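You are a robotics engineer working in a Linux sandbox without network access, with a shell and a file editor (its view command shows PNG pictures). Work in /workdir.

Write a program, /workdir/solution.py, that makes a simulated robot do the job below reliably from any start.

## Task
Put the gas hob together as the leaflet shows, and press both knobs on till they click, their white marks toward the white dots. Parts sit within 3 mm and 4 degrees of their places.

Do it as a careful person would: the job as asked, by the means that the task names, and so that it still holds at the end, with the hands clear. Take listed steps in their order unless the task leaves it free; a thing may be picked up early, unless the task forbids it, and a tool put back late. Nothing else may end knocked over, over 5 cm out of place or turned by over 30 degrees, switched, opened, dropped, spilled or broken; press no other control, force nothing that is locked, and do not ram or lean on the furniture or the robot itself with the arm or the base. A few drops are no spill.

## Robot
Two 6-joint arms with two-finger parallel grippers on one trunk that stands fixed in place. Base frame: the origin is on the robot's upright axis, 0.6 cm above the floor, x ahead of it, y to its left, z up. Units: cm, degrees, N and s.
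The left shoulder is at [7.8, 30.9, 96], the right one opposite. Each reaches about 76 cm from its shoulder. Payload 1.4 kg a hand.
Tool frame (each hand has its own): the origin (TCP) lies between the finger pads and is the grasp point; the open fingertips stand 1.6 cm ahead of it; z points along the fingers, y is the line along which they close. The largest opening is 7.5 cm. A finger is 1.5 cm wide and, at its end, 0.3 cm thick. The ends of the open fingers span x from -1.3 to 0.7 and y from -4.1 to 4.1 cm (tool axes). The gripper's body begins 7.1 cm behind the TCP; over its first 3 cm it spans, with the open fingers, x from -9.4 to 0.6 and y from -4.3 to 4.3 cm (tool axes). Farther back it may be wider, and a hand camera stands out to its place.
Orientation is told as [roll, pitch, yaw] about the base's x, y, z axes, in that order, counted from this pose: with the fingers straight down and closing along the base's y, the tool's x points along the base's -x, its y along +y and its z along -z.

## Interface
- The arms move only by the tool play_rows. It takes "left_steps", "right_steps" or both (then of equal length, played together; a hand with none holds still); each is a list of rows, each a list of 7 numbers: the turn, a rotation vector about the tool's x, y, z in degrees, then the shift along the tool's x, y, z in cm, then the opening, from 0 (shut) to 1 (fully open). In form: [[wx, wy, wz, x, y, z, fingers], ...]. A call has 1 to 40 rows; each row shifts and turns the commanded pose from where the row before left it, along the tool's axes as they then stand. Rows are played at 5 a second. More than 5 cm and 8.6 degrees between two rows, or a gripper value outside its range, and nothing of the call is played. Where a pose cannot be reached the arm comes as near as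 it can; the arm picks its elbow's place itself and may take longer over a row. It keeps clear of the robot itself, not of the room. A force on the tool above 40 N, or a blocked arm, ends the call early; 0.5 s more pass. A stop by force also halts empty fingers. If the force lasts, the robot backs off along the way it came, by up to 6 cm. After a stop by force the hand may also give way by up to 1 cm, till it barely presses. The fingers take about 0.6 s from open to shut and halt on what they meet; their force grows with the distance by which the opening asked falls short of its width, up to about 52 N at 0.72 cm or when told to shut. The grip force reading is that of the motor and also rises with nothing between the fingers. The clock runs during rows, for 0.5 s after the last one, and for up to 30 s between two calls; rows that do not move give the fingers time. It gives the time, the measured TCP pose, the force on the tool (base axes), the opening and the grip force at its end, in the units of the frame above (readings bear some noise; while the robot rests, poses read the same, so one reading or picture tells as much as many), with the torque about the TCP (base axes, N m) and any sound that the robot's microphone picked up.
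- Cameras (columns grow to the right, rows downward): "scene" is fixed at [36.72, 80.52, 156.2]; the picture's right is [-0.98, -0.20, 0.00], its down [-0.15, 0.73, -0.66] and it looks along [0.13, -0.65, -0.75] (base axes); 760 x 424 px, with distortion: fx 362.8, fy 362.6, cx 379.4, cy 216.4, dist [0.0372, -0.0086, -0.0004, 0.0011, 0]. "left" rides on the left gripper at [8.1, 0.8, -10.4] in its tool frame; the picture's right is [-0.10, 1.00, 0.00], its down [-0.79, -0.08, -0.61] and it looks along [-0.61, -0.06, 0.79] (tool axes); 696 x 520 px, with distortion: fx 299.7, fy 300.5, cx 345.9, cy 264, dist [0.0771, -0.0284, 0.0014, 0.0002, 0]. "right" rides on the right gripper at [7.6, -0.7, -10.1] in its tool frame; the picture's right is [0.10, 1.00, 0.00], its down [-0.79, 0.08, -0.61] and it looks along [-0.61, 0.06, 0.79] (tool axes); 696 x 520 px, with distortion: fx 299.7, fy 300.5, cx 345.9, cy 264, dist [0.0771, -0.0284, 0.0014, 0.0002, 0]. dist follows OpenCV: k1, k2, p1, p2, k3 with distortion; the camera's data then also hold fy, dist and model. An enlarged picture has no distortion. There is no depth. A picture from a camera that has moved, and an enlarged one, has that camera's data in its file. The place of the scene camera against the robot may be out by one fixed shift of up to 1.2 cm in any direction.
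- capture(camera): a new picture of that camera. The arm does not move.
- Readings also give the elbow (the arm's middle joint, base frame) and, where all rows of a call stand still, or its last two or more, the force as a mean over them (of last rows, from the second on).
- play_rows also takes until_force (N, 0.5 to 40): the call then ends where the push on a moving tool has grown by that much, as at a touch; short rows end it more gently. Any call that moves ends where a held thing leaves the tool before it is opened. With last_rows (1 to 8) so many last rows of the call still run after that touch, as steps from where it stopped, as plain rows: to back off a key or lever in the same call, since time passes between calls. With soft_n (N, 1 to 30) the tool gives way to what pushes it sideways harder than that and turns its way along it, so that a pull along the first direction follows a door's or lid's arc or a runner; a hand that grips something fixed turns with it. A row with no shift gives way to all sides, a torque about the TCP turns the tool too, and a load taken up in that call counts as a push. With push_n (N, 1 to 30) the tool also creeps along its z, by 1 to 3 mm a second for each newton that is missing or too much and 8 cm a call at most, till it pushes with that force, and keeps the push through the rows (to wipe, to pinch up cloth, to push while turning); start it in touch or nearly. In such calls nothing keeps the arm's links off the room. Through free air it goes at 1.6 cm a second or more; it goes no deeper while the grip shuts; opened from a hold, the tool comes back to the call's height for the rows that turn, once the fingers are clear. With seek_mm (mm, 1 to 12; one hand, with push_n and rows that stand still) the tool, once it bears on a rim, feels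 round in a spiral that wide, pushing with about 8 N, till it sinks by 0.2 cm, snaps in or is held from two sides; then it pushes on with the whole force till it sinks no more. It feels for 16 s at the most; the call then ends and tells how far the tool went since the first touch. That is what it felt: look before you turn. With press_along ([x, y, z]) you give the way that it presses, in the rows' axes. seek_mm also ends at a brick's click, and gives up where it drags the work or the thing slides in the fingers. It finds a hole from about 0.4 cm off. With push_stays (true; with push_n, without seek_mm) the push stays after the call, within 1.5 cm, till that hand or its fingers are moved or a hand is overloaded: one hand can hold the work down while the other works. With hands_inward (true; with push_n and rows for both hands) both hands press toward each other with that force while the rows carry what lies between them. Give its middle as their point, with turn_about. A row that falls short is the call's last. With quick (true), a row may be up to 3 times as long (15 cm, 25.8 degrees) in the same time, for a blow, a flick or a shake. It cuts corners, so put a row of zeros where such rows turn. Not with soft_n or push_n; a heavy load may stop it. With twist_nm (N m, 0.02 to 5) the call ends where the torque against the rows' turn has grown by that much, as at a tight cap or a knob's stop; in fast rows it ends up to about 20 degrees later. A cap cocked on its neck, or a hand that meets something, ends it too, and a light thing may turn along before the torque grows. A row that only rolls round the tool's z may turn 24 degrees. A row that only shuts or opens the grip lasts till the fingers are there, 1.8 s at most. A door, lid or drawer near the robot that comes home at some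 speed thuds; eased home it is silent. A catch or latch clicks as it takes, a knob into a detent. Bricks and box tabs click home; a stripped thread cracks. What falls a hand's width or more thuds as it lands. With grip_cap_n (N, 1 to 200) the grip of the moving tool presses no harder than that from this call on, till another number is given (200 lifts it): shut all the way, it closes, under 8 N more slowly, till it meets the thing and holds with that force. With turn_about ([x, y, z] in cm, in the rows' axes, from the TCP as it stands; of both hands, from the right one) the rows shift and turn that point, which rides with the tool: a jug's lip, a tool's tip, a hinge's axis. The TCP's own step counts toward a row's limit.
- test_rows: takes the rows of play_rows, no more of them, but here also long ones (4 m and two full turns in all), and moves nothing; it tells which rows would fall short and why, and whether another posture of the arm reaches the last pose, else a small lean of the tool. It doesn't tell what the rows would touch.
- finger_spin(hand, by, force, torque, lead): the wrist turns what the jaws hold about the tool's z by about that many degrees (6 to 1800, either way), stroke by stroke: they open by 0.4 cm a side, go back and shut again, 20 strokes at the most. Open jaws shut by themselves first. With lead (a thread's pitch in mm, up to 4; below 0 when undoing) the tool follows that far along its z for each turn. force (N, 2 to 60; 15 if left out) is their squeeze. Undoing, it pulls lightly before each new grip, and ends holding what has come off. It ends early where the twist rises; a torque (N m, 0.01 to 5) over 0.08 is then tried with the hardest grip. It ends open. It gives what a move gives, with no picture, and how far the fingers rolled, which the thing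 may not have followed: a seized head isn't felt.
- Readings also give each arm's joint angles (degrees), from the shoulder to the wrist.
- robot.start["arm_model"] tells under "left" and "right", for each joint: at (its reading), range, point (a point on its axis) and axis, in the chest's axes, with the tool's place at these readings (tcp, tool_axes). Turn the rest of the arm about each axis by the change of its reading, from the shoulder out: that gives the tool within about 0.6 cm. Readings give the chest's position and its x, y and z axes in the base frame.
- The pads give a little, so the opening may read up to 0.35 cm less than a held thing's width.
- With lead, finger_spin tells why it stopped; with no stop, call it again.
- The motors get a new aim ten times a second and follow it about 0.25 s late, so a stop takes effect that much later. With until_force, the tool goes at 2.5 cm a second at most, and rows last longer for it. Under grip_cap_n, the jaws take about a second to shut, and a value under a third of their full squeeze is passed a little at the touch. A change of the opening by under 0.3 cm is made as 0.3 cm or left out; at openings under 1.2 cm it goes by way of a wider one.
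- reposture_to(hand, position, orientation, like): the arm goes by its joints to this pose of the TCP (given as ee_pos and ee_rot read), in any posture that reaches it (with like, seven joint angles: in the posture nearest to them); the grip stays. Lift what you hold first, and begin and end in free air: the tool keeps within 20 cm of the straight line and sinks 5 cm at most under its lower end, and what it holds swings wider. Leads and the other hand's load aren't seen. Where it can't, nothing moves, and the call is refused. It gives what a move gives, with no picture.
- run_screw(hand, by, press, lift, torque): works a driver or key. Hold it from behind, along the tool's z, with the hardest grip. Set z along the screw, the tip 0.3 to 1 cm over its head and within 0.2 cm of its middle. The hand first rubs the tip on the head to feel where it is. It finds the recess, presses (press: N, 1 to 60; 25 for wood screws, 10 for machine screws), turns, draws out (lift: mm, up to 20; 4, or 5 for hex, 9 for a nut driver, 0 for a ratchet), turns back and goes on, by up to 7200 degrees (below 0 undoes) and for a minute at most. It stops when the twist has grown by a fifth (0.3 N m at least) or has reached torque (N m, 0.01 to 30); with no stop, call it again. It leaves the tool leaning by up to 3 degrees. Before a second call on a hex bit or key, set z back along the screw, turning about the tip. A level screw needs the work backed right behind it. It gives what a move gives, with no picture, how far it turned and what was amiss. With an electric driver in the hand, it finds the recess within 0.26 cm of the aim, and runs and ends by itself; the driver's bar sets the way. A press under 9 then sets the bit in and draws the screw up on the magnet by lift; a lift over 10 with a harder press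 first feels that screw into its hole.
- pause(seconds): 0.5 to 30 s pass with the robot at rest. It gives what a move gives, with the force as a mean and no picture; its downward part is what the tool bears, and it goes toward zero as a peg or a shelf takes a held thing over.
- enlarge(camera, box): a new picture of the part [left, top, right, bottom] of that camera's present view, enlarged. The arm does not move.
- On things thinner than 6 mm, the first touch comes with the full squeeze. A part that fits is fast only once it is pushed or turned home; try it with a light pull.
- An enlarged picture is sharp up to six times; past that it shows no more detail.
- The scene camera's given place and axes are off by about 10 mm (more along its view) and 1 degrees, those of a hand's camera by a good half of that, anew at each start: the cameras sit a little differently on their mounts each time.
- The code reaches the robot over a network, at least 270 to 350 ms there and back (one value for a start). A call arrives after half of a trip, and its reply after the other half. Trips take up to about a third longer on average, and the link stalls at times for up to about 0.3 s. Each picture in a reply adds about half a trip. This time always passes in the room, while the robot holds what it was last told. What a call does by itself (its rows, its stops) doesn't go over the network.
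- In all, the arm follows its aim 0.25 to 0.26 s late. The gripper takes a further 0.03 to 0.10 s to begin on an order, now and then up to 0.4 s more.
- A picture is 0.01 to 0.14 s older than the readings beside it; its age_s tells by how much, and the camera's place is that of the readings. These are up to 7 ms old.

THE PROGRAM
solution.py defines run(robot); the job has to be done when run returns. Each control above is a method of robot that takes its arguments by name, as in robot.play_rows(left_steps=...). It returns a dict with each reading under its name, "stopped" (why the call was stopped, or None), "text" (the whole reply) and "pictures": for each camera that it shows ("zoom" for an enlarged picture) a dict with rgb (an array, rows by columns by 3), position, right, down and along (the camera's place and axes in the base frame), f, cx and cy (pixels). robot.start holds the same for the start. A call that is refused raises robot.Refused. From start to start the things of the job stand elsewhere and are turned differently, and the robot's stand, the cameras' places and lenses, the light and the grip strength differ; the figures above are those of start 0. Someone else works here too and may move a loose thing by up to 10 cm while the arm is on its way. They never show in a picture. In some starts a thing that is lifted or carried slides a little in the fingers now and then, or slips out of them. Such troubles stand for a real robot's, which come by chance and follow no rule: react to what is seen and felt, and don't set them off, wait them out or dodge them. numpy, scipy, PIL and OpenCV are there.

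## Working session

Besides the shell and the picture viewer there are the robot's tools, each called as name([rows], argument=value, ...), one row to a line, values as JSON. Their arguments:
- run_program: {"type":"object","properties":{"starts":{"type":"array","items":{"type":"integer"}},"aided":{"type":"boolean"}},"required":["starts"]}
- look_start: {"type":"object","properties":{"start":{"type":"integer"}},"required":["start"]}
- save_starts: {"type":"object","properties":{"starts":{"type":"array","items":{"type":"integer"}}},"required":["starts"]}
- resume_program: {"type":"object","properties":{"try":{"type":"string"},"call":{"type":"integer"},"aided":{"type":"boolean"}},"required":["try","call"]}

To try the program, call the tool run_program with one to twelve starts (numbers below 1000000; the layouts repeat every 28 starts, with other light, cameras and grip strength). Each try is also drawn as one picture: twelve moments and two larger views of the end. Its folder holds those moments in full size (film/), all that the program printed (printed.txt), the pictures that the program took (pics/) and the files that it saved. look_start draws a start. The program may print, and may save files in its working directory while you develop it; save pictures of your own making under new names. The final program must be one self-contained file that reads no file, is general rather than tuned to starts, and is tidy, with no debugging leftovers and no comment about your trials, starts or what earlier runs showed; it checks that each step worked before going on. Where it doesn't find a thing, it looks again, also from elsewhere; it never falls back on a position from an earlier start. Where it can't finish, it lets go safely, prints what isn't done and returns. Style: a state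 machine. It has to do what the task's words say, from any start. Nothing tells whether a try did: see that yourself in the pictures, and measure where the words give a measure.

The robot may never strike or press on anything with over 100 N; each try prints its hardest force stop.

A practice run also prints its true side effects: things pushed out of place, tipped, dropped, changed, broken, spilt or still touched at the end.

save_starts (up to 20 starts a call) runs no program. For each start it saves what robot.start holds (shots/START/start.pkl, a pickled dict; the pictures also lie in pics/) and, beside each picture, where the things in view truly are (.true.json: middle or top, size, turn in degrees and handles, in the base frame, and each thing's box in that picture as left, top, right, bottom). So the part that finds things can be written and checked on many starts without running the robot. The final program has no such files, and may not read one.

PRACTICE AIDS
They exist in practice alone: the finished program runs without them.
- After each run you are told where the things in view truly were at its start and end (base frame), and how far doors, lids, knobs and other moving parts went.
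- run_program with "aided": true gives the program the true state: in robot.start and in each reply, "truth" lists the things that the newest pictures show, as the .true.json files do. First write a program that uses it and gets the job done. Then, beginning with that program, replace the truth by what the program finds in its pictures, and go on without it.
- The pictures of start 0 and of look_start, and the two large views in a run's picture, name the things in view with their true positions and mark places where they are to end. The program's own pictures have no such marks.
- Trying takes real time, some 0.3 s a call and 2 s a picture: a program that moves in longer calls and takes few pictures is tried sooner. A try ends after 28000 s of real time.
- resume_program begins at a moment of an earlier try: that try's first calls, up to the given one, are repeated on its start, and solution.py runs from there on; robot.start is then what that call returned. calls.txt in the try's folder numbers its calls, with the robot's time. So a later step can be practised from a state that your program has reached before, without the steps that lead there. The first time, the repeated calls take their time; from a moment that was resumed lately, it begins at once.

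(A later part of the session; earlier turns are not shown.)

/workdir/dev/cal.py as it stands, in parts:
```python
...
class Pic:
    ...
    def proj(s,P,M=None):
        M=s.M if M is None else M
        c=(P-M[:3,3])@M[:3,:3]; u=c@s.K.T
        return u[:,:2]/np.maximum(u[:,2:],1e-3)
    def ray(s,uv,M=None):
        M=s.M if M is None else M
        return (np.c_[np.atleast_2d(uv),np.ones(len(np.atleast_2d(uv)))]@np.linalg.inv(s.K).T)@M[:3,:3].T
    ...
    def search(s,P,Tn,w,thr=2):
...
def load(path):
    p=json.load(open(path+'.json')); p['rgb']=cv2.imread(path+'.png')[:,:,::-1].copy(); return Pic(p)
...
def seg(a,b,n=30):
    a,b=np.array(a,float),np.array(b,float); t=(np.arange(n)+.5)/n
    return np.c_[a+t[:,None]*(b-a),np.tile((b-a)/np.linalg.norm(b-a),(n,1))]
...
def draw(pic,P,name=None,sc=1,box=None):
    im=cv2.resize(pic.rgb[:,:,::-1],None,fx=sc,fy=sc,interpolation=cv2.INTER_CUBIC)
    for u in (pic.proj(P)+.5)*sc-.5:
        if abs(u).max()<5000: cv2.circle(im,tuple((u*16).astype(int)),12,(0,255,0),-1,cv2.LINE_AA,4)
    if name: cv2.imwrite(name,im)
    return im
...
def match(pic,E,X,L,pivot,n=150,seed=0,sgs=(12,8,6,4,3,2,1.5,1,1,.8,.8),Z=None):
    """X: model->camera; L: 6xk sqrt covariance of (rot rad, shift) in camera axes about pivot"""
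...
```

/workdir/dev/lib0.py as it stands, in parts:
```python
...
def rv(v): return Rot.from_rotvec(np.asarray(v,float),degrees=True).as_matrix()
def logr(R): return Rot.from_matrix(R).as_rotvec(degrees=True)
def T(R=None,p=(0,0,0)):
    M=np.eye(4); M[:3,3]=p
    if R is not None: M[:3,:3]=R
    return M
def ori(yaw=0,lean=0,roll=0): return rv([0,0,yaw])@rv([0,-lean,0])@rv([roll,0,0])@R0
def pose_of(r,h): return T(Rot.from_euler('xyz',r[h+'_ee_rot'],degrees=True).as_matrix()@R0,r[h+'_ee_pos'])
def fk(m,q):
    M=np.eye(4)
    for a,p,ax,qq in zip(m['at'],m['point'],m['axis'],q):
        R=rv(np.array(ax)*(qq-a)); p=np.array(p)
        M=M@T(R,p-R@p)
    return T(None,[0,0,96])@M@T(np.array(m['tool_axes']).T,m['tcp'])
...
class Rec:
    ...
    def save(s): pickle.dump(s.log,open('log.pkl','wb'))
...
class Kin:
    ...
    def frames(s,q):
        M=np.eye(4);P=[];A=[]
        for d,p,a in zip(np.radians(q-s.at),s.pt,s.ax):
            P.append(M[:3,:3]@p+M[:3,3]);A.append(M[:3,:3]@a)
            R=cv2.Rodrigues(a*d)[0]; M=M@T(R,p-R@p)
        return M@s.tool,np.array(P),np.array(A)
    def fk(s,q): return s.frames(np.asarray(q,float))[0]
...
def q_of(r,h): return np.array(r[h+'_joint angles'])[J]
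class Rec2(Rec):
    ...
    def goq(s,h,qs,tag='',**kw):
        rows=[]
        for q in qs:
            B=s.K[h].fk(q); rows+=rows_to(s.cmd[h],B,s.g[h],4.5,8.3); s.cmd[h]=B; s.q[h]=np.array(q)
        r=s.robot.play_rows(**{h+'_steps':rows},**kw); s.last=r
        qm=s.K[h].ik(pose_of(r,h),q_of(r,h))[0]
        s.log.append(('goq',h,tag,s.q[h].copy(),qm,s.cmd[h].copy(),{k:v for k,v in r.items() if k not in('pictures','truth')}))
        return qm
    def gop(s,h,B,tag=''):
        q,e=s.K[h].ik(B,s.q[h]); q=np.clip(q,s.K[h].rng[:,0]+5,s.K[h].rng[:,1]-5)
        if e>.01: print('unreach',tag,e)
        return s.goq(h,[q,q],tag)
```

View /workdir/view/a.png

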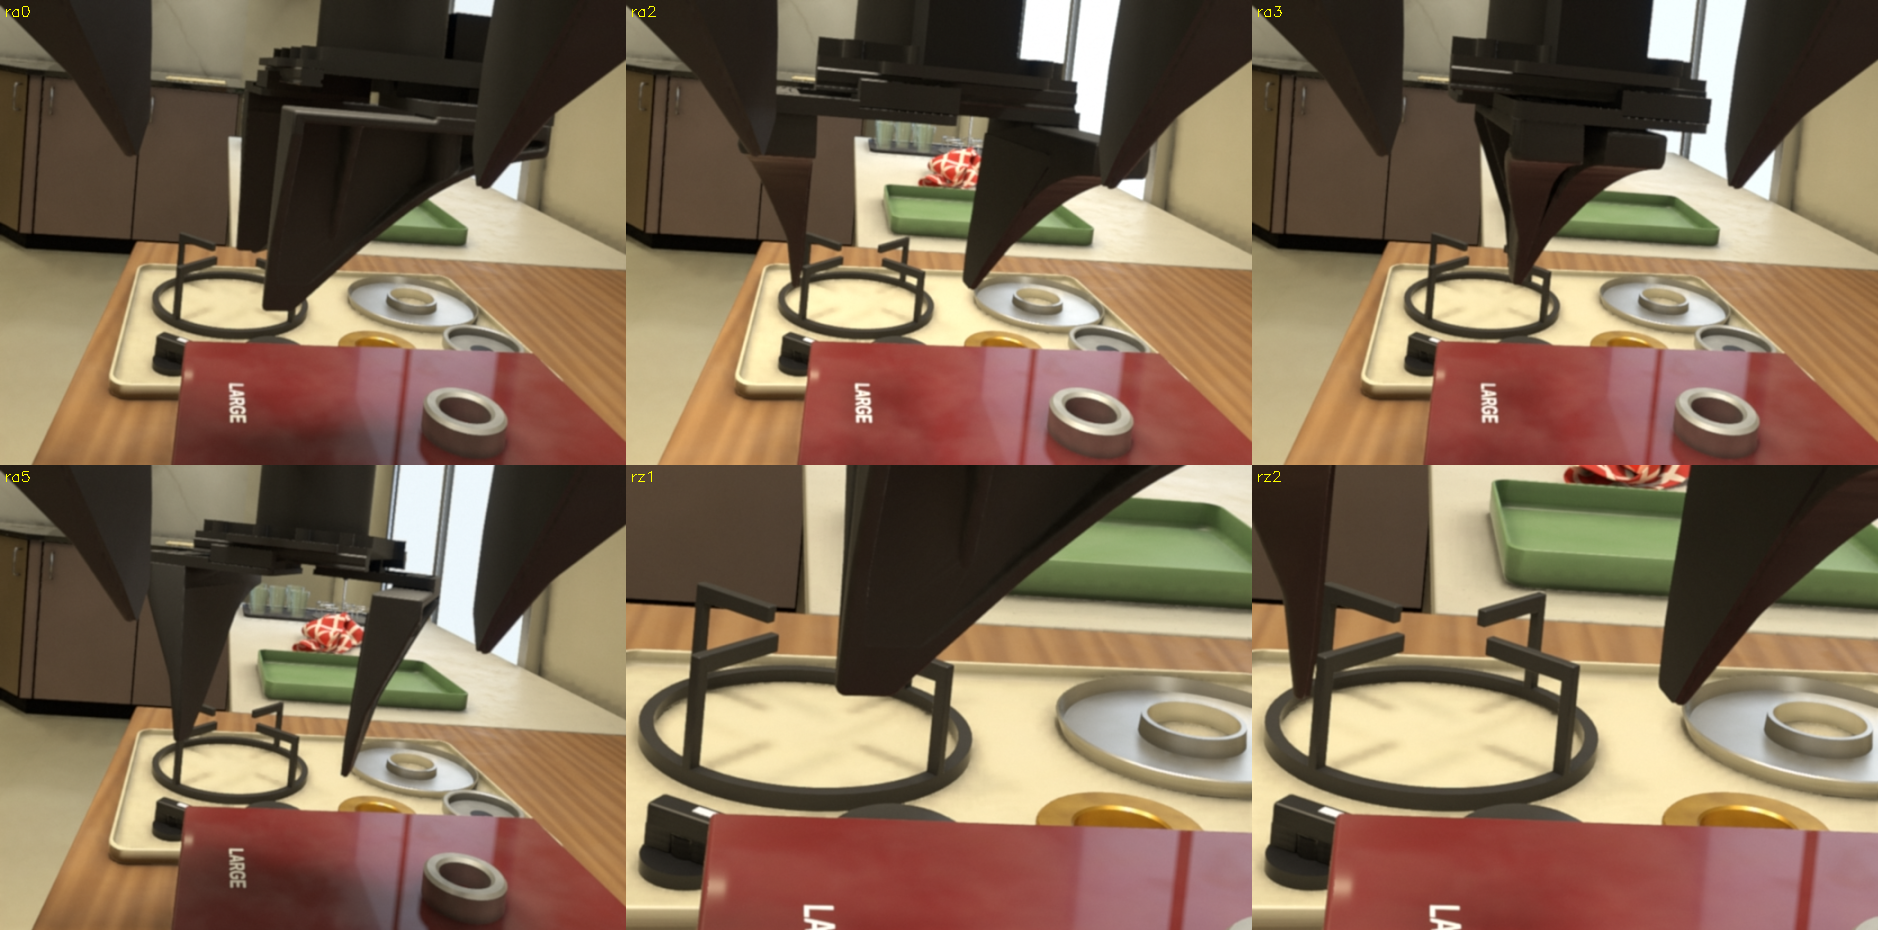

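```bash
cd /workdir/dev; cat > c8.py <<'E'
from cal import *
log=pickle.load(open('../runs/008_start7/log.pkl','rb'))
PI={e[2]:e for e in log if e[0]=='pic'}
def back(e,pts,y):
    p=Pic(e[3]);p.M=np.linalg.inv(pose_of(e[4],'left'))@p.M
    uv=np.array([695,519 if p.rgb.shape[0]==520 else p.rgb.shape[0]-1])-np.array(pts)/.9
    d=p.ray(uv);return p.M[:3,3]+d*((y-p.M[1,3])/d[:,1])[:,None]
print(back(PI['a0'],[[263,306],[266,310],[291,310],[330,277],[380,232],[420,200],[268,240],[283,108]],-3.9))
print(back(PI['z1'],np.array([[836,687],[843,695],[889,695],[950,643],[1020,578],[1100,513],[843,580],[851,468]])-[626,465],-.1))
log=pickle.load(open('../runs/007_start7/log.pkl','rb'))
PI={e[2]:e for e in log if e[0]=='pic'}
ims=[]
for n in ['leftg0','leftg1','leftg2','leftgz0','leftgz1','leftgz3']:
    p=Pic(PI[n][3]);print(PI[n][4]['left_gripper_width']);ims.append((255*(p.rgb[:,:,::-1]/255.)**.6).astype(np.uint8))
print(np.linalg.inv(pose_of(PI[n][4],'left'))@p.M)
cv2.imwrite('../view/a.png',np.vstack([np.hstack(ims[:3]),np.hstack(ims[3:])]))
for s in range(0,28,4):
    d=pickle.load(open(f'../shots/{s}/start.pkl','rb'))
    print([(np.linalg.inv(pose_of(d,h))@Pic(d['pictures'][h]).M)[:3,2:].T.ravel() for h in('left','right')],d['pictures']['left']['cx'])
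E
python3 c8.py
```

```text
[[ 0.665 -3.9    0.956]
 [ 0.54  -3.9    1.112]
 [-0.426 -3.9    1.12 ]
 [-1.869 -3.9   -0.166]
 [-3.75  -3.9   -1.958]
 [-5.301 -3.9   -3.262]
 [ 0.645 -3.9   -1.578]
 [ 0.417 -3.9   -6.574]]
[[ 0.854 -0.1    0.957]
 [ 0.698 -0.1    1.124]
 [-0.259 -0.1    1.121]
 [-1.465 -0.1    0.013]
 [-2.861 -0.1   -1.39 ]
 [-4.497 -0.1   -2.821]
 [ 0.864 -0.1   -1.27 ]
 [ 0.86  -0.1   -3.58 ]]
7.5
3.8
0.0
7.5
3.8
1.49
[[ -0.097  -0.786  -0.61    7.937]
 [  0.995  -0.076  -0.06    0.789]
 [  0.     -0.613   0.79  -10.441]
 [  0.      0.      0.      1.   ]]
[array([ -0.61 ,  -0.058,   0.79 ,   8.033,   0.752, -10.336]), array([ -0.61 ,   0.06 ,   0.79 ,   7.688,  -0.686, -10.02 ])] 345.9
[array([ -0.608,  -0.061,   0.792,   7.904,   0.777, -10.428]), array([ -0.608,   0.06 ,   0.792,   7.944,  -0.78 , -10.391])] 345.9
[array([ -0.609,  -0.06 ,   0.791,   7.885,   0.792, -10.453]), array([ -0.61 ,   0.057,   0.79 ,   7.959,  -0.712, -10.373])] 345.9
[array([ -0.61 ,  -0.06 ,   0.79 ,   7.86 ,   0.766, -10.45 ]), array([ -0.61 ,   0.058,   0.79 ,   7.949,  -0.73 , -10.397])] 345.9
[array([ -0.609,  -0.061,   0.791,   7.886,   0.764, -10.438]), array([ -0.609,   0.06 ,   0.791,   7.948,  -0.772, -10.373])] 345.9
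[array([ -0.609,  -0.06 ,   0.791,   7.744,   0.771, -10.214]), array([ -0.609,   0.059,   0.791,   7.954,  -0.716, -10.384])] 345.9
[array([ -0.611,  -0.059,   0.79 ,   7.889,   0.766, -10.429]), array([ -0.611,   0.059,   0.789,   7.965,  -0.722, -10.363])] 345.9
```

View /workdir/view/a.png

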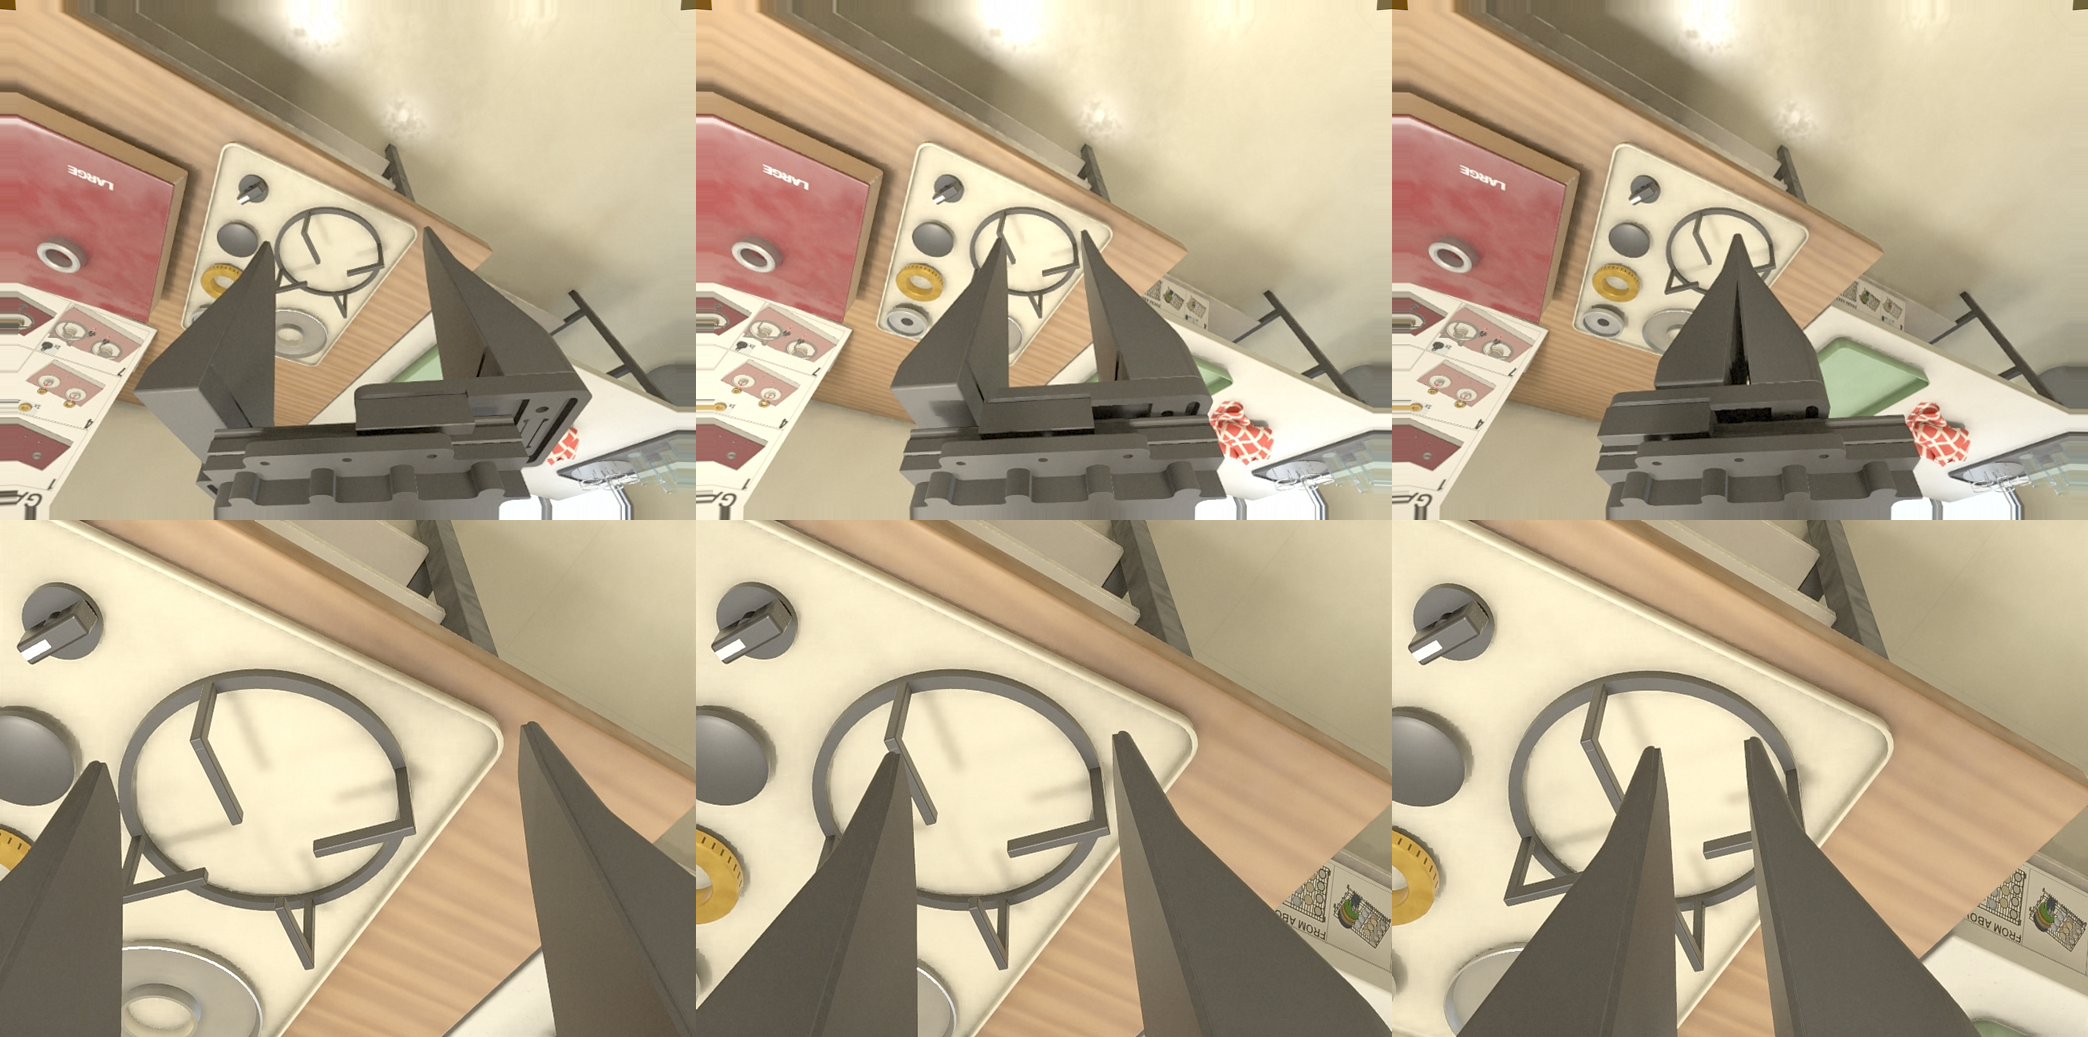

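```bash
cd /workdir/dev; cat > c9.py <<'E'
from cal import *
out=pickle.load(open('c3.pkl','rb'))
for st in(2,7,8):
  for h in('left','right'):
    v=[]
    for o in out:
        if o['st']==st and o['h']==h:
            tcp=pose_of(o['r'],h);m=np.linalg.inv(tcp)@o['M0'];K=Kin(o['am']);f=K.fk(q_of(o['r'],h))
            v.append(np.r_[m[:3,3],logr(m[:3,:3]),(f-tcp)[:3,3],o['r']['chest position']])
    v=np.array(v);print(st,h,v.mean(0).round(2),v.std(0).round(2))
E
python3 c9.py
```

```text
2 left [  7.9    0.77 -10.45 -28.38 -31.44  91.69  -0.    -0.     0.     0.03   0.    95.99] [0.03 0.02 0.03 0.08 0.06 0.04 0.02 0.02 0.02 0.   0.   0.  ]
2 right [  7.95  -0.73 -10.38 -30.45 -27.69  81.06   0.     0.01   0.     0.03   0.    95.99] [0.02 0.02 0.02 0.04 0.05 0.06 0.03 0.03 0.02 0.   0.   0.  ]
7 left [  7.91   0.76 -10.45 -28.46 -31.35  91.7   -0.01  -0.01   0.     0.     0.02  96.  ] [0.07 0.03 0.06 0.19 0.14 0.09 0.03 0.03 0.03 0.   0.   0.  ]
7 right [  7.95  -0.73 -10.38 -30.6  -27.72  81.04  -0.     0.     0.     0.     0.02  96.  ] [0.04 0.02 0.02 0.08 0.08 0.04 0.02 0.03 0.03 0.   0.   0.  ]
8 left [  7.9    0.76 -10.45 -28.38 -31.45  91.87   0.    -0.01  -0.     0.     0.01  96.  ] [0.02 0.02 0.02 0.05 0.05 0.03 0.02 0.02 0.03 0.   0.   0.  ]
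8 right [  7.94  -0.73 -10.39 -30.49 -27.79  81.17   0.    -0.    -0.01   0.     0.01  96.  ] [0.05 0.02 0.03 0.09 0.09 0.06 0.03 0.02 0.04 0.   0.   0.  ]
```

```bash
cd /workdir; cat > dev/e5.py <<'E'
def run(robot):
    np.set_printoptions(suppress=True)
    b=Rec2(robot); h='left'
    b.gop('right',T(ori(-20,0),[25,-48,102]))
    b.gop(h,T(ori(-20,15),[46,17,90]))
    q0=b.q[h].copy(); qm=b.goq(h,[q0])
    rng=np.random.default_rng(0)
    amp=np.array([1.4,2.8,2.4,2,2,2])
    for n in (1,2,0):
        for i in range(70):
            s=np.where(rng.uniform(-1.5,1.5,6)>qm-q0,1,-1)
            u=s*amp*rng.uniform(.25,1,6)*(1.4 if n==1 else 1)
            q1=b.goq(h,[qm+u]*n+[qm] if n else [qm+u],f'p{n}')
            b.log.append(('pulse',n,u,q1-qm)); qm=q1
    b.save()
E
cat dev/lib0.py dev/e5.py > solution.py
cat > dev/t3.py <<'E'
from lib0 import *
import glob
im=np.full((900,1800,3),255,np.uint8)
for f,col in zip(sorted(glob.glob('../runs/009_*/log.pkl')),[(0,0,255),(255,0,0)]):
  log=pickle.load(open(f,'rb'))
  for k,n in enumerate((1,2,0)):
    for j in range(6):
        o=np.array([150+300*j,150+300*k])
        if col[2]:
          for t in range(-3,4):
            c=(150,)*3 if t==0 else (230,)*3
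            if abs(t)<2:cv2.line(im,tuple(o+[-135,90*t]),tuple(o+[135,90*t]),c)
            cv2.line(im,tuple(o+[45*t,-135]),tuple(o+[45*t,135]),c)
        for e in log:
            if e[0]=='pulse' and e[1]==n: cv2.circle(im,tuple((o+[45*e[2][j],-90*np.clip(e[3][j],-1.6,1.6)]).astype(int)),2,col,-1)
cv2.imwrite('../view/b.png',im)
E
```

```text
(no output)
```

run_program(starts=[7,2])

```text
start 7: the program ran to its end; ended at 269 s after 213 calls; force stops 0; side effects: none; picture: runs/009_start7/film.png
truly, at the start (base frame, cm): gas hob middle [52.7, 7.0, 77.0], turned -95.0 degrees; drip plate middle [66.8, 50.9, 74.1], turned -176.0 degrees; large burner base middle [67.9, 36.7, 74.8], turned 87.0 degrees; large flame ring middle [57.9, 37.2, 74.4], turned 87.0 degrees; large burner cap middle [48.4, 37.5, 74.3], turned 87.0 degrees; pan support middle [46.0, 50.8, 76.5], turned -93.0 degrees; drip plate middle [56.5, -37.5, 74.1], turned 83.0 degrees; small burner base middle [63.6, -23.5, 74.8], turned -39.0 degrees; small flame ring middle [51.6, -23.8, 74.4], turned 83.0 degrees; small burner cap middle [45.2, -20.4, 74.3], turned 67.0 degrees; pan support middle [37.6, -35.3, 76.5], turned -97.0 degrees; gas knob middle [39.9, 37.7, 74.7], turned -128.0 degrees; gas knob middle [31.4, -22.5, 74.7], turned 152.0 degrees; purple burner tray middle [47.1, -32.2, 73.8], turned -97.0 degrees; cream burner tray middle [54.8, 46.2, 73.8], turned -93.0 degrees
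truly, at the end (base frame, cm): gas hob middle [52.7, 7.0, 77.0], turned -95.0 degrees; drip plate middle [66.8, 50.9, 74.1], turned -176.0 degrees; large burner base middle [67.9, 36.7, 74.8], turned 87.0 degrees; large flame ring middle [57.9, 37.2, 74.4], turned 87.0 degrees; large burner cap middle [48.4, 37.5, 74.3], turned 87.0 degrees; pan support middle [46.0, 50.8, 76.5], turned -93.0 degrees; drip plate middle [56.5, -37.5, 74.1], turned 83.0 degrees; small burner base middle [63.6, -23.5, 74.8], turned -39.0 degrees; small flame ring middle [51.6, -23.8, 74.4], turned 83.0 degrees; small burner cap middle [45.2, -20.4, 74.3], turned 67.0 degrees; pan support middle [37.6, -35.3, 76.5], turned -97.0 degrees; gas knob middle [39.9, 37.7, 74.7], turned -128.0 degrees; gas knob middle [31.4, -22.5, 74.7], turned 152.0 degrees; cream burner tray middle [54.8, 46.2, 73.8], turned -93.0 degrees; hob leaflet middle [81.6, 4.3, 86.4], turned -103.0 degrees; purple burner tray middle [47.1, -32.2, 73.8], turned -97.0 degrees

start 2: the program ran to its end; ended at 274 s after 213 calls; force stops 0; side effects: none; picture: runs/009_start2/film.png
truly, at the start (base frame, cm): gas hob middle [41.4, 2.1, 77.2], turned -91.0 degrees; drip plate middle [55.7, 45.0, 74.3], turned 87.0 degrees; large burner base middle [58.5, 31.8, 75.0], turned 87.0 degrees; large flame ring middle [48.6, 32.3, 74.6], turned 87.0 degrees; large burner cap middle [39.1, 32.7, 74.5], turned 87.0 degrees; pan support middle [36.8, 46.0, 76.7], turned -93.0 degrees; drip plate middle [57.5, -40.3, 74.3], turned 90.0 degrees; small burner base middle [64.3, -24.1, 75.0], turned -22.0 degrees; small flame ring middle [50.9, -27.3, 74.6], turned 90.0 degrees; small burner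 cap middle [41.4, -27.2, 74.5], turned 90.0 degrees; pan support middle [38.5, -40.4, 76.7], turned -90.0 degrees; gas knob middle [28.2, 30.8, 74.9], turned -12.0 degrees; gas knob middle [32.7, -25.1, 74.9], turned 37.0 degrees; cream burner tray middle [45.5, 41.3, 74.0], turned -93.0 degrees; purple burner tray middle [47.5, -36.1, 74.0], turned -90.0 degrees
truly, at the end (base frame, cm): gas hob middle [41.4, 2.1, 77.2], turned -91.0 degrees; drip plate middle [55.7, 45.0, 74.3], turned 87.0 degrees; large burner base middle [58.5, 31.8, 75.0], turned 87.0 degrees; large flame ring middle [48.6, 32.3, 74.6], turned 87.0 degrees; large burner cap middle [39.1, 32.7, 74.5], turned 87.0 degrees; pan support middle [36.8, 46.0, 76.7], turned -93.0 degrees; drip plate middle [57.5, -40.3, 74.3], turned 90.0 degrees; small burner base middle [64.3, -24.1, 75.0], turned -22.0 degrees; small flame ring middle [50.9, -27.3, 74.6], turned 90.0 degrees; small burner cap middle [41.4, -27.2, 74.5], turned 90.0 degrees; pan support middle [38.5, -40.4, 76.7], turned -90.0 degrees; gas knob middle [28.2, 30.8, 74.9], turned -12.0 degrees; gas knob middle [32.7, -25.1, 74.9], turned 37.0 degrees; cream burner tray middle [45.5, 41.3, 74.0], turned -93.0 degrees; hob leaflet middle [76.1, 2.8, 86.6], turned -89.0 degrees; purple burner tray middle [47.5, -36.1, 74.0], turned -90.0 degrees
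```

```bash
cd /workdir/dev; python3 t3.py
```

```text
(no output)
```

View /workdir/view/b.png

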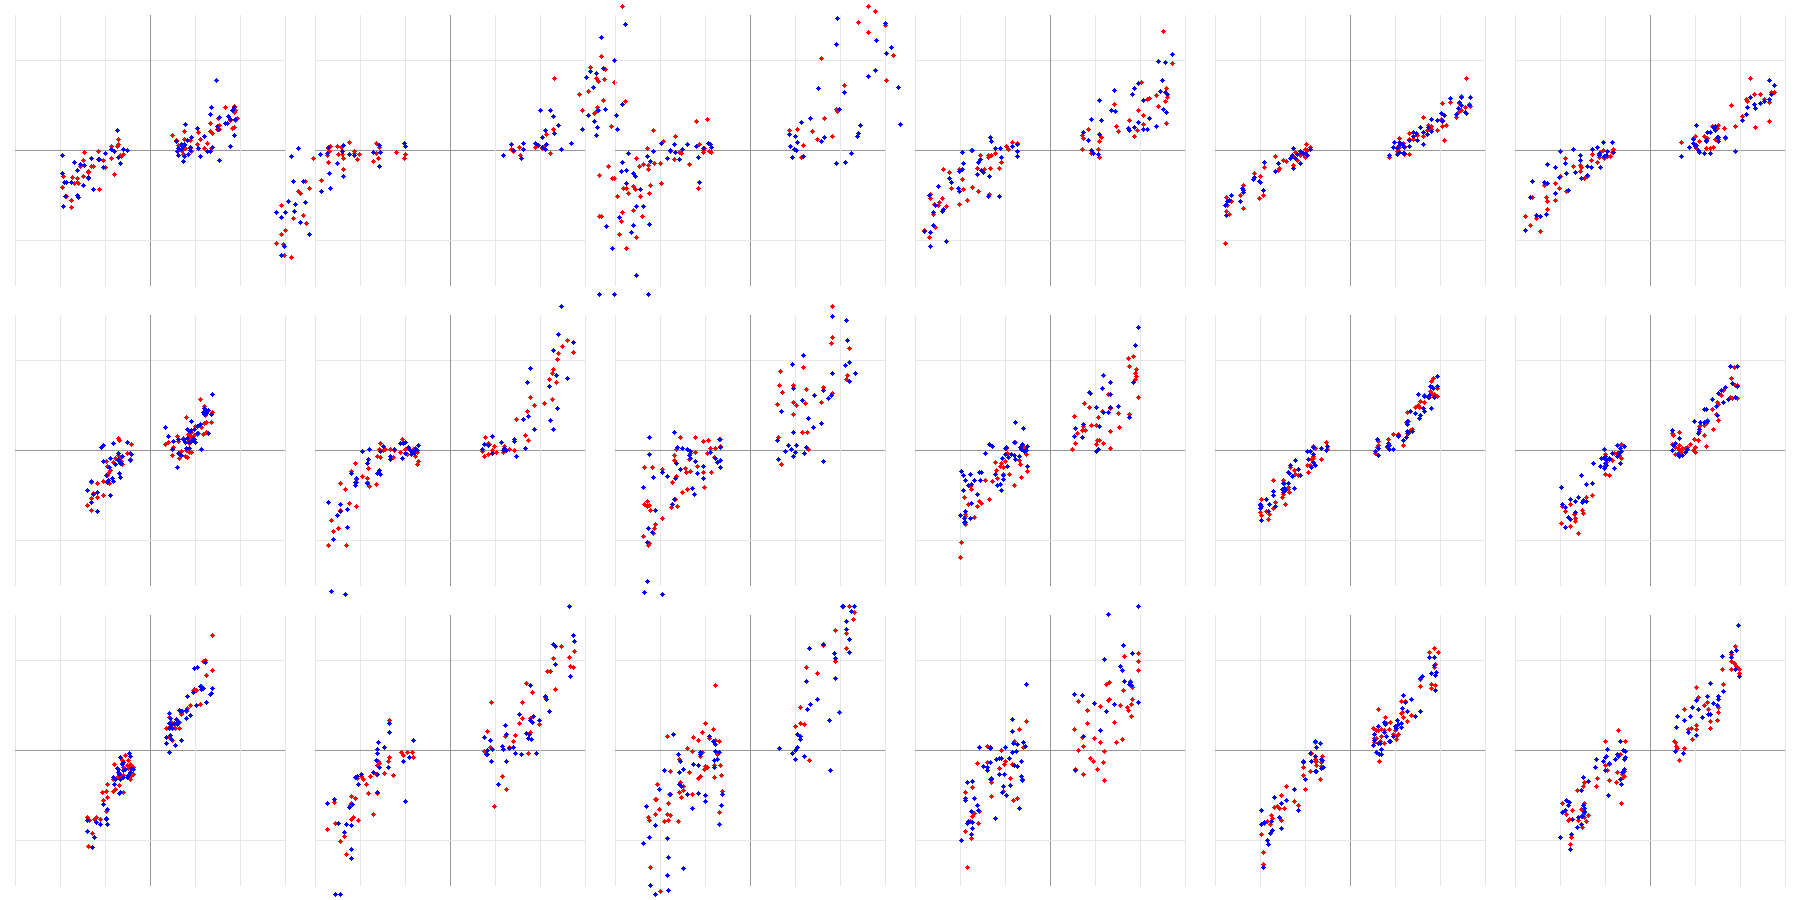

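```bash
cd /workdir/dev; cat > t4.py <<'E'
from cal import *
import glob
for f in sorted(glob.glob('../runs/009_*/log.pkl')):
  log=pickle.load(open(f,'rb'))
  for n in (1,2):
    U=[];D=[];prev=None
    for e in log:
        if e[0]=='goq' and e[1]=='left': last=prev;prev=q_of(e[6],'left')
        if e[0]=='pulse' and e[1]==n: U.append(e[2]);D.append(prev-last)
    U=np.array(U);D=np.array(D)
    for j in range(6):
        oth=[k for k in range(6) if k!=j]
        def m(x):
            u=U[:,j]+x[2]+U[:,oth]@x[3:]
            return np.sign(u)*np.maximum(abs(u)-x[0],0)*x[1]
        s=least_squares(lambda x:m(x)-D[:,j],[.7,.6,0,0,0,0,0,0])
        print(n,j,s.x.round(2),s.fun.std().round(2))
E
python3 t4.py
cat > c10.py <<'E'
from cal import *
log=pickle.load(open('../runs/007_start7/log.pkl','rb'))
PI={e[2]:e for e in log if e[0]=='pic'}
def tri(n1,u1,n2,u2,s):
    A=[];b=[]
    for n,u in((n1,u1),(n2,u2)):
        e=PI[n];p=Pic(e[3]);p.M=np.linalg.inv(pose_of(e[4],'left'))@p.M;d=p.ray(u)[0];d/=np.linalg.norm(d);o=p.M[:3,3]-[0,s*e[4]['left_gripper_width']/2,0]
        Q=np.eye(3)-np.outer(d,d);A.append(Q);b.append(Q@o)
    return np.linalg.lstsq(np.vstack(A),np.concatenate(b),rcond=None)[0].round(2)
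print('tipL',tri('leftgz0',(104,762-520),'leftgz3',(1659-1392,748-520),-1),'tipR',tri('leftgz0',(522,726-520),'leftgz3',(1745-1392,740-520),1))
print('cornerL',tri('leftg0',(135,388),'leftg1',(891-696,386),-1),tri('leftg0',(194,388),'leftg1',(946-696,385),-1),tri('leftg0',(213,362),'leftg1',(965-696,360),-1))
print('cornerR',tri('leftg0',(587,393),'leftg1',(1213-696,396),1),tri('leftg0',(545,327),'leftg1',(1176-696,330),1))
E
python3 c10.py
```

```text
1 0 [ 0.57  0.27 -0.07  0.02 -0.02 -0.06 -0.04  0.01] 0.1
1 1 [ 2.4   0.73  0.18  0.07  0.03  0.03 -0.05  0.07] 0.21
1 2 [ 1.32  0.56  0.53 -0.07 -0.03 -0.02 -0.06  0.12] 0.27
1 3 [ 0.94  0.39  0.04 -0.01  0.02 -0.01 -0.01  0.05] 0.18
1 4 [ 1.08  0.37 -0.08 -0.   -0.01 -0.03 -0.   -0.08] 0.09
1 5 [ 0.97  0.38 -0.05  0.01 -0.01  0.    0.04 -0.02] 0.11
2 0 [ 0.72  0.88 -0.06  0.02  0.02  0.02  0.04  0.01] 0.11
2 1 [ 1.42  0.81  0.13 -0.06 -0.02 -0.06  0.01 -0.01] 0.13
2 2 [ 0.49  0.51  0.44  0.03 -0.03  0.03  0.01 -0.02] 0.27
2 3 [ 0.63  0.61  0.05  0.06  0.05 -0.02 -0.06 -0.02] 0.17
2 4 [ 0.73  0.58 -0.01 -0.02  0.    0.01  0.04 -0.  ] 0.08
2 5 [ 0.76  0.69 -0.1   0.01  0.02  0.02 -0.    0.01] 0.1
1 0 [ 0.68  0.3  -0.09  0.   -0.04  0.02  0.08 -0.05] 0.15
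1 1 [ 2.19  0.53  0.18  0.17  0.06 -0.04 -0.12  0.05] 0.22
1 2 [ 1.55  0.64  0.14 -0.17  0.03  0.11  0.07 -0.07] 0.42
1 3 [ 0.74  0.36  0.15 -0.07  0.    0.05 -0.04 -0.06] 0.22
1 4 [ 1.    0.33 -0.04  0.02  0.   -0.01 -0.02  0.01] 0.07
1 5 [ 1.    0.37  0.02 -0.02  0.01 -0.03  0.01  0.02] 0.12
2 0 [ 0.62  0.7  -0.09 -0.   -0.06 -0.    0.01  0.03] 0.12
2 1 [1.29 0.72 0.14 0.05 0.1  0.07 0.05 0.03] 0.24
2 2 [ 0.99  0.73  0.21 -0.23  0.04 -0.14 -0.03 -0.  ] 0.33
2 3 [ 0.57  0.58  0.31  0.08 -0.    0.06  0.01  0.03] 0.2
2 4 [ 0.78  0.57 -0.01 -0.05  0.01 -0.02  0.    0.01] 0.09
2 5 [ 0.74  0.66  0.05 -0.01  0.   -0.02  0.01  0.03] 0.11
tipL [ 0.21 -0.02  1.85] tipR [0.14 0.04 2.02]
cornerL [ 0.14 -2.57 -5.65] [-0.71 -1.27 -5.22] [-0.13 -0.6  -4.71]
cornerR [-0.41  2.78 -6.15] [ 0.61  2.13 -4.67]
```

```bash
cd /workdir/dev; cat > t5.py <<'E'
from cal import *
np.set_printoptions(precision=2)
log=pickle.load(open('../runs/007_start2/log.pkl','rb'))
for e in log:
    if e[0]=='goq' and e[2]=='d' and e[1]=='left': M=pose_of(e[6],e[1]);print(e[4]-e[3],(M-e[5])[:3,3],logr(M[:3,:3]@e[5][:3,:3].T),e[6]['left_contact_force'],e[6]['left_moment'])
print(e[0]); 
log=pickle.load(open('../runs/009_start2/log.pkl','rb'))
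st=pickle.load(open('../shots/2/start.pkl','rb')); K=Kin(st['arm_model']['left'])
X=[];Y=[]
for e in log:
    if e[0]=='goq' and e[2]=='p0':
        M,P,A=K.frames(e[4]);r=e[6]
        X.append(e[3]-e[4]);Y.append(np.cross(A,M[:3,3]-P)@r['left_contact_force']/100+A@r['left_moment'])
X=np.array(X);Y=np.array(Y)
for j in range(6):
    c=np.polyfit(X[:,j],Y[:,j],1);print(j,c*[57.3,1],np.std(np.polyval(c,X[:,j])-Y[:,j])/c[0])
print(r['text'])
E
python3 t5.py
```

```text
[ 0.01  0.    0.75 -0.21  0.21  0.04] [-0.11  0.13 -0.35] [0.45 0.35 0.09] [2.6, -1.7, 0.5] [0.02, 0.05, 0.02]
[-0.07  0.65  0.53  0.05  0.12 -0.14] [-0.21  0.24 -0.72] [ 0.73  0.97 -0.04] [2.0, -1.1, -0.6] [0.0, 0.03, 0.01]
[ 0.05  0.35  0.    0.26  0.25 -0.23] [-0.08  0.1  -0.29] [ 0.57  0.32 -0.13] [0.6, 0.2, 0.2] [0.03, 0.0, -0.05]
[-0.08 -0.11 -0.12  0.25 -0.18  0.1 ] [-0.03  0.01  0.11] [-0.13  0.15  0.14] [-0.7, 0.1, 0.7] [0.01, -0.03, 0.01]
[ 0.25  0.06  0.29  0.07 -0.28 -0.01] [-0.27 -0.09 -0.22] [ 0.07  0.5  -0.36] [-0.4, 1.5, -0.1] [-0.02, 0.05, -0.03]
[-0.07 -0.05 -0.07  0.02  0.3  -0.15] [0.11 0.1  0.09] [ 0.23 -0.24  0.04] [0.6, -0.4, 0.4] [0.03, 0.0, 0.02]
[ 0.13 -0.01 -0.07  0.36  0.27  0.07] [-0.09  0.07  0.02] [0.35 0.09 0.02] [-0.1, -0.6, 0.9] [0.01, 0.05, 0.04]
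[ 0.16  0.31 -0.09  0.44  0.41 -0.13] [-0.11  0.08 -0.22] [ 0.63  0.35 -0.08] [2.0, 0.7, 0.8] [0.03, 0.0, 0.04]
[-0.06  0.38 -0.69  0.44 -0.27 -0.31] [ 0.1  -0.06  0.03] [-0.04  0.25 -0.31] [2.2, -0.6, 1.8] [0.03, 0.05, 0.0]
[-0.17 -0.18  0.07  0.11  0.31 -0.13] [0.02 0.22 0.07] [ 0.3  -0.12  0.13] [-0.3, -0.6, 0.3] [0.02, -0.01, 0.01]
[-0.   -0.14  0.34 -0.22  0.33 -0.  ] [ 0.01  0.11 -0.06] [ 0.25 -0.18  0.13] [-1.6, 0.7, -0.3] [-0.04, -0.03, 0.01]
[-0.2   0.04 -0.11  0.03 -0.12 -0.51] [0.08 0.06 0.03] [-0.1   0.03 -0.32] [0.5, 0.2, 0.3] [0.0, 0.0, 0.01]
[-0.03  0.03  0.18 -0.15 -0.19 -0.06] [-0.04 -0.02 -0.09] [-0.14  0.14 -0.04] [-0.1, 0.4, -0.3] [-0.04, -0.05, -0.03]
[-0.17  0.31 -0.5   0.2   0.2  -0.05] [0.19 0.1  0.01] [ 0.19 -0.07  0.11] [1.6, -1.3, 0.5] [0.03, 0.0, 0.01]
[-0.    0.   -0.04  0.1  -0.35 -0.31] [-0.06 -0.05 -0.  ] [-0.11  0.23 -0.4 ] [0.1, -0.1, -0.3] [0.02, 0.04, 0.0]
[ 0.03  0.18 -0.18  0.36  0.21  0.02] [-0.03  0.07 -0.06] [0.36 0.19 0.07] [0.7, 0.3, 0.5] [0.01, 0.03, -0.01]
[-0.04 -0.08  0.05  0.3  -0.15 -0.17] [-0.13  0.08  0.02] [ 0.06  0.3  -0.16] [0.1, -0.3, -0.2] [0.01, 0.03, 0.0]
[-0.11 -0.01  0.22  0.09 -0.23 -0.24] [-0.14  0.09 -0.12] [ 0.03  0.38 -0.19] [0.1, -0.1, -0.4] [0.03, 0.02, -0.01]
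[-0.    0.25  0.38 -0.06  0.16  0.05] [-0.07  0.12 -0.33] [0.48 0.34 0.07] [-0.2, 1.5, -0.2] [-0.02, -0.02, 0.01]
[-0.09  0.03  0.17 -0.09 -0.15 -0.27] [-0.01  0.05 -0.08] [-0.03  0.17 -0.19] [0.4, -0.4, -0.9] [-0.03, 0.03, 0.02]
[-0.04  0.28  0.05 -0.1   0.09  0.26] [ 0.02  0.03 -0.19] [0.23 0.11 0.29] [0.1, -1.2, 0.1] [0.0, -0.02, 0.03]
[ 0.16 -0.17  0.53 -0.46  0.31  0.29] [-0.08 -0.03 -0.12] [ 0.13 -0.15  0.22] [-0.7, 0.6, 0.1] [0.04, 0.03, 0.0]
H
0 [-16.4    0.05] -0.7807073572154267
1 [-1.82  0.23] -11.454394925465733
2 [-33.08  -0.1 ] -0.7259612260121971
3 [3.38 0.1 ] 8.4682982739338
4 [-1.98 -0.03] -3.114359203545866
5 [-2.19  0.01] -0.8183402751685835
clock: 273.7
left_ee_pos: [45.68, 18.04, 90.04]
left_ee_rot: [1.2, -13.8, -19.2]
left_contact_force: [1.4, -1.2, -1.2]
left_moment: [-0.02, 0.07, -0.05]
left_gripper_width: 7.5
left_grip_force: 0.0
left_joint angles: [17.3, 29.9, 0.0, 84.1, 52.3, 90.7, -1.8]
left_elbow: [20.48, 25.51, 118.89]
right_ee_pos: [25.25, -48.28, 101.79]
right_ee_rot: [-0.4, -1.6, -20.7]
right_contact_force: [-1.7, 2.4, -1.6]
right_moment: [-0.01, 0.01, 0.0]
right_gripper_width: 7.5
right_grip_force: 0.0
right_joint angles: [-40.4, 6.6, 0.0, 88.7, 83.1, 89.8, -19.7]
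right_elbow: [9.81, -33.3, 122.2]
left joints allow a turn about the tool's z of: [120.0, -120.0]
chest position: [0.03, -0.0, 95.99]
chest axes: [[1.0, 0.0, 0.0], [0.0, 1.0, 0.0], [0.0, 0.0, 1.0]]
```

```bash
cd /workdir/dev; cat > c11.py <<'E'
from cal import *
ZO=[1.4,.6,-.6,-2,-3.2,-4.6]
FP=dict(t0=.2,t1=.35,t2=.55,t3=1.0,t4=1.4,t5=2.0,bx=-.45,b1=-1.95,b2=-4.1,u0=0.,u1=0.,u2=0.,ut=0.)
def fing(p,w):
    E=[]
    for s in(1,-1):
        o=[(.62,s*(w/2+p[f't{i}']),z) for i,z in enumerate(ZO)]
        b=[(.55,s*(w/2+.15),1.57),(.55,s*(w/2+p['ut']),1.57),(p['bx'],s*(w/2+p['u0']),1.6),(p['b1'],s*(w/2+p['u1']),.2),(p['b2'],s*(w/2+p['u2']),-1.9)]
        E+=[seg(o[i],o[i+1],10) for i in range(5)]+[seg(b[i],b[i+1],[2,8,12,12][i]) for i in range(4)]
    return np.vstack(E)
cams=[]
for st in(2,7,8):
    log=pickle.load(open(f'../runs/007_start{st}/log.pkl','rb'))
    PI={e[2]:e for e in log if e[0]=='pic'}
    for h in('left','right'):
        pics=[]
        for n in('gz0','gz1','g0','g1'):
            e=PI[h+n];p=Pic(e[3]);p.M=np.linalg.inv(pose_of(e[4],h))@p.M;p.w=e[4][h+'_gripper_width'];pics.append(p)
        p=pics[0];M0=p.M.copy();X=np.linalg.inv(p.M);E=fing(FP,p.w);u=p.proj(E[:,:3]);E=E[u[:,1]<480]
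        X,sc,C=match(p,E,X,np.diag([.006]*3+[.5]*3),np.zeros(3),n=400,sgs=(30,20,12,8,6,4,3,3,3))
        cams.append([pics,np.linalg.inv(X),M0]);print(sc)
free=[k for k in FP if k not in('b1','b2','bx','u0')]
for w in(8,6,4,3,2,2):
    obs=[]
    for pics,M,M0 in cams:
        for p in pics:
            p.M=M;E=fing(FP,p.w);obs.append(p.search(E[:,:3],E[:,3:],w if p.K[0,0]>400 else max(2,w/2),8))
    def f(x):
        q=dict(FP);q.update(zip(free,x));r=[];i=0
        for (pics,M,M0),d in zip(cams,x[len(free):].reshape(-1,6)):
            M=T(rv(d[:3]),d[3:])@M; r.append(logr(M[:3,:3]@M0[:3,:3].T)/.6*.5)
            for p in pics:
                u,n,ok=obs[i];i+=1;r.append(((p.proj(fing(q,p.w)[:,:3],M)-u)*n).sum(1)[ok])
        return np.concatenate(r)
    s=least_squares(f,np.r_[[FP[k] for k in free],np.zeros(36)],loss='soft_l1',f_scale=.5)
    FP.update(zip(free,s.x))
    for c,d in zip(cams,s.x[len(free):].reshape(-1,6)): c[1]=T(rv(d[:3]),d[3:])@c[1]
print(np.median(abs(s.fun)),{k:round(float(v),3) for k,v in FP.items()})
ims=[]
for pics,M,M0 in cams:
    print(logr(M[:3,:3]@M0[:3,:3].T),(M-M0)[:3,3]);p=pics[0];p.M=M;ims.append(draw(p,fing(FP,p.w)[:,:3])[150:])
cv2.imwrite('../view/a.png',np.vstack([np.hstack(ims[:2]),np.hstack(ims[4:])]))
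E
python3 c11.py
```

```text
0.5715460964346105
0.6048558734951639
0.6479667953741575
0.6454372326304786
0.6080541108269476
0.6251251285909327
0.26603242075676203 {'t0': 0.287, 't1': 0.43, 't2': 0.616, 't3': 1.038, 't4': 1.547, 't5': 2.108, 'bx': -0.45, 'b1': -1.95, 'b2': -4.1, 'u0': 0.0, 'u1': 0.026, 'u2': 0.202, 'ut': 0.004}
[-0.242  0.938 -0.318] [-0.525  0.599 -0.141]
[0.327 0.764 0.141] [-0.389  0.266  0.563]
[-0.307  0.99   0.267] [ 0.147 -0.015 -0.494]
[0.649 0.693 0.018] [-0.182  0.193 -0.039]
[-0.048  0.651 -0.33 ] [ 0.828 -0.131  0.555]
[ 0.319  0.344 -0.056] [-0.232  0.286 -1.021]
```

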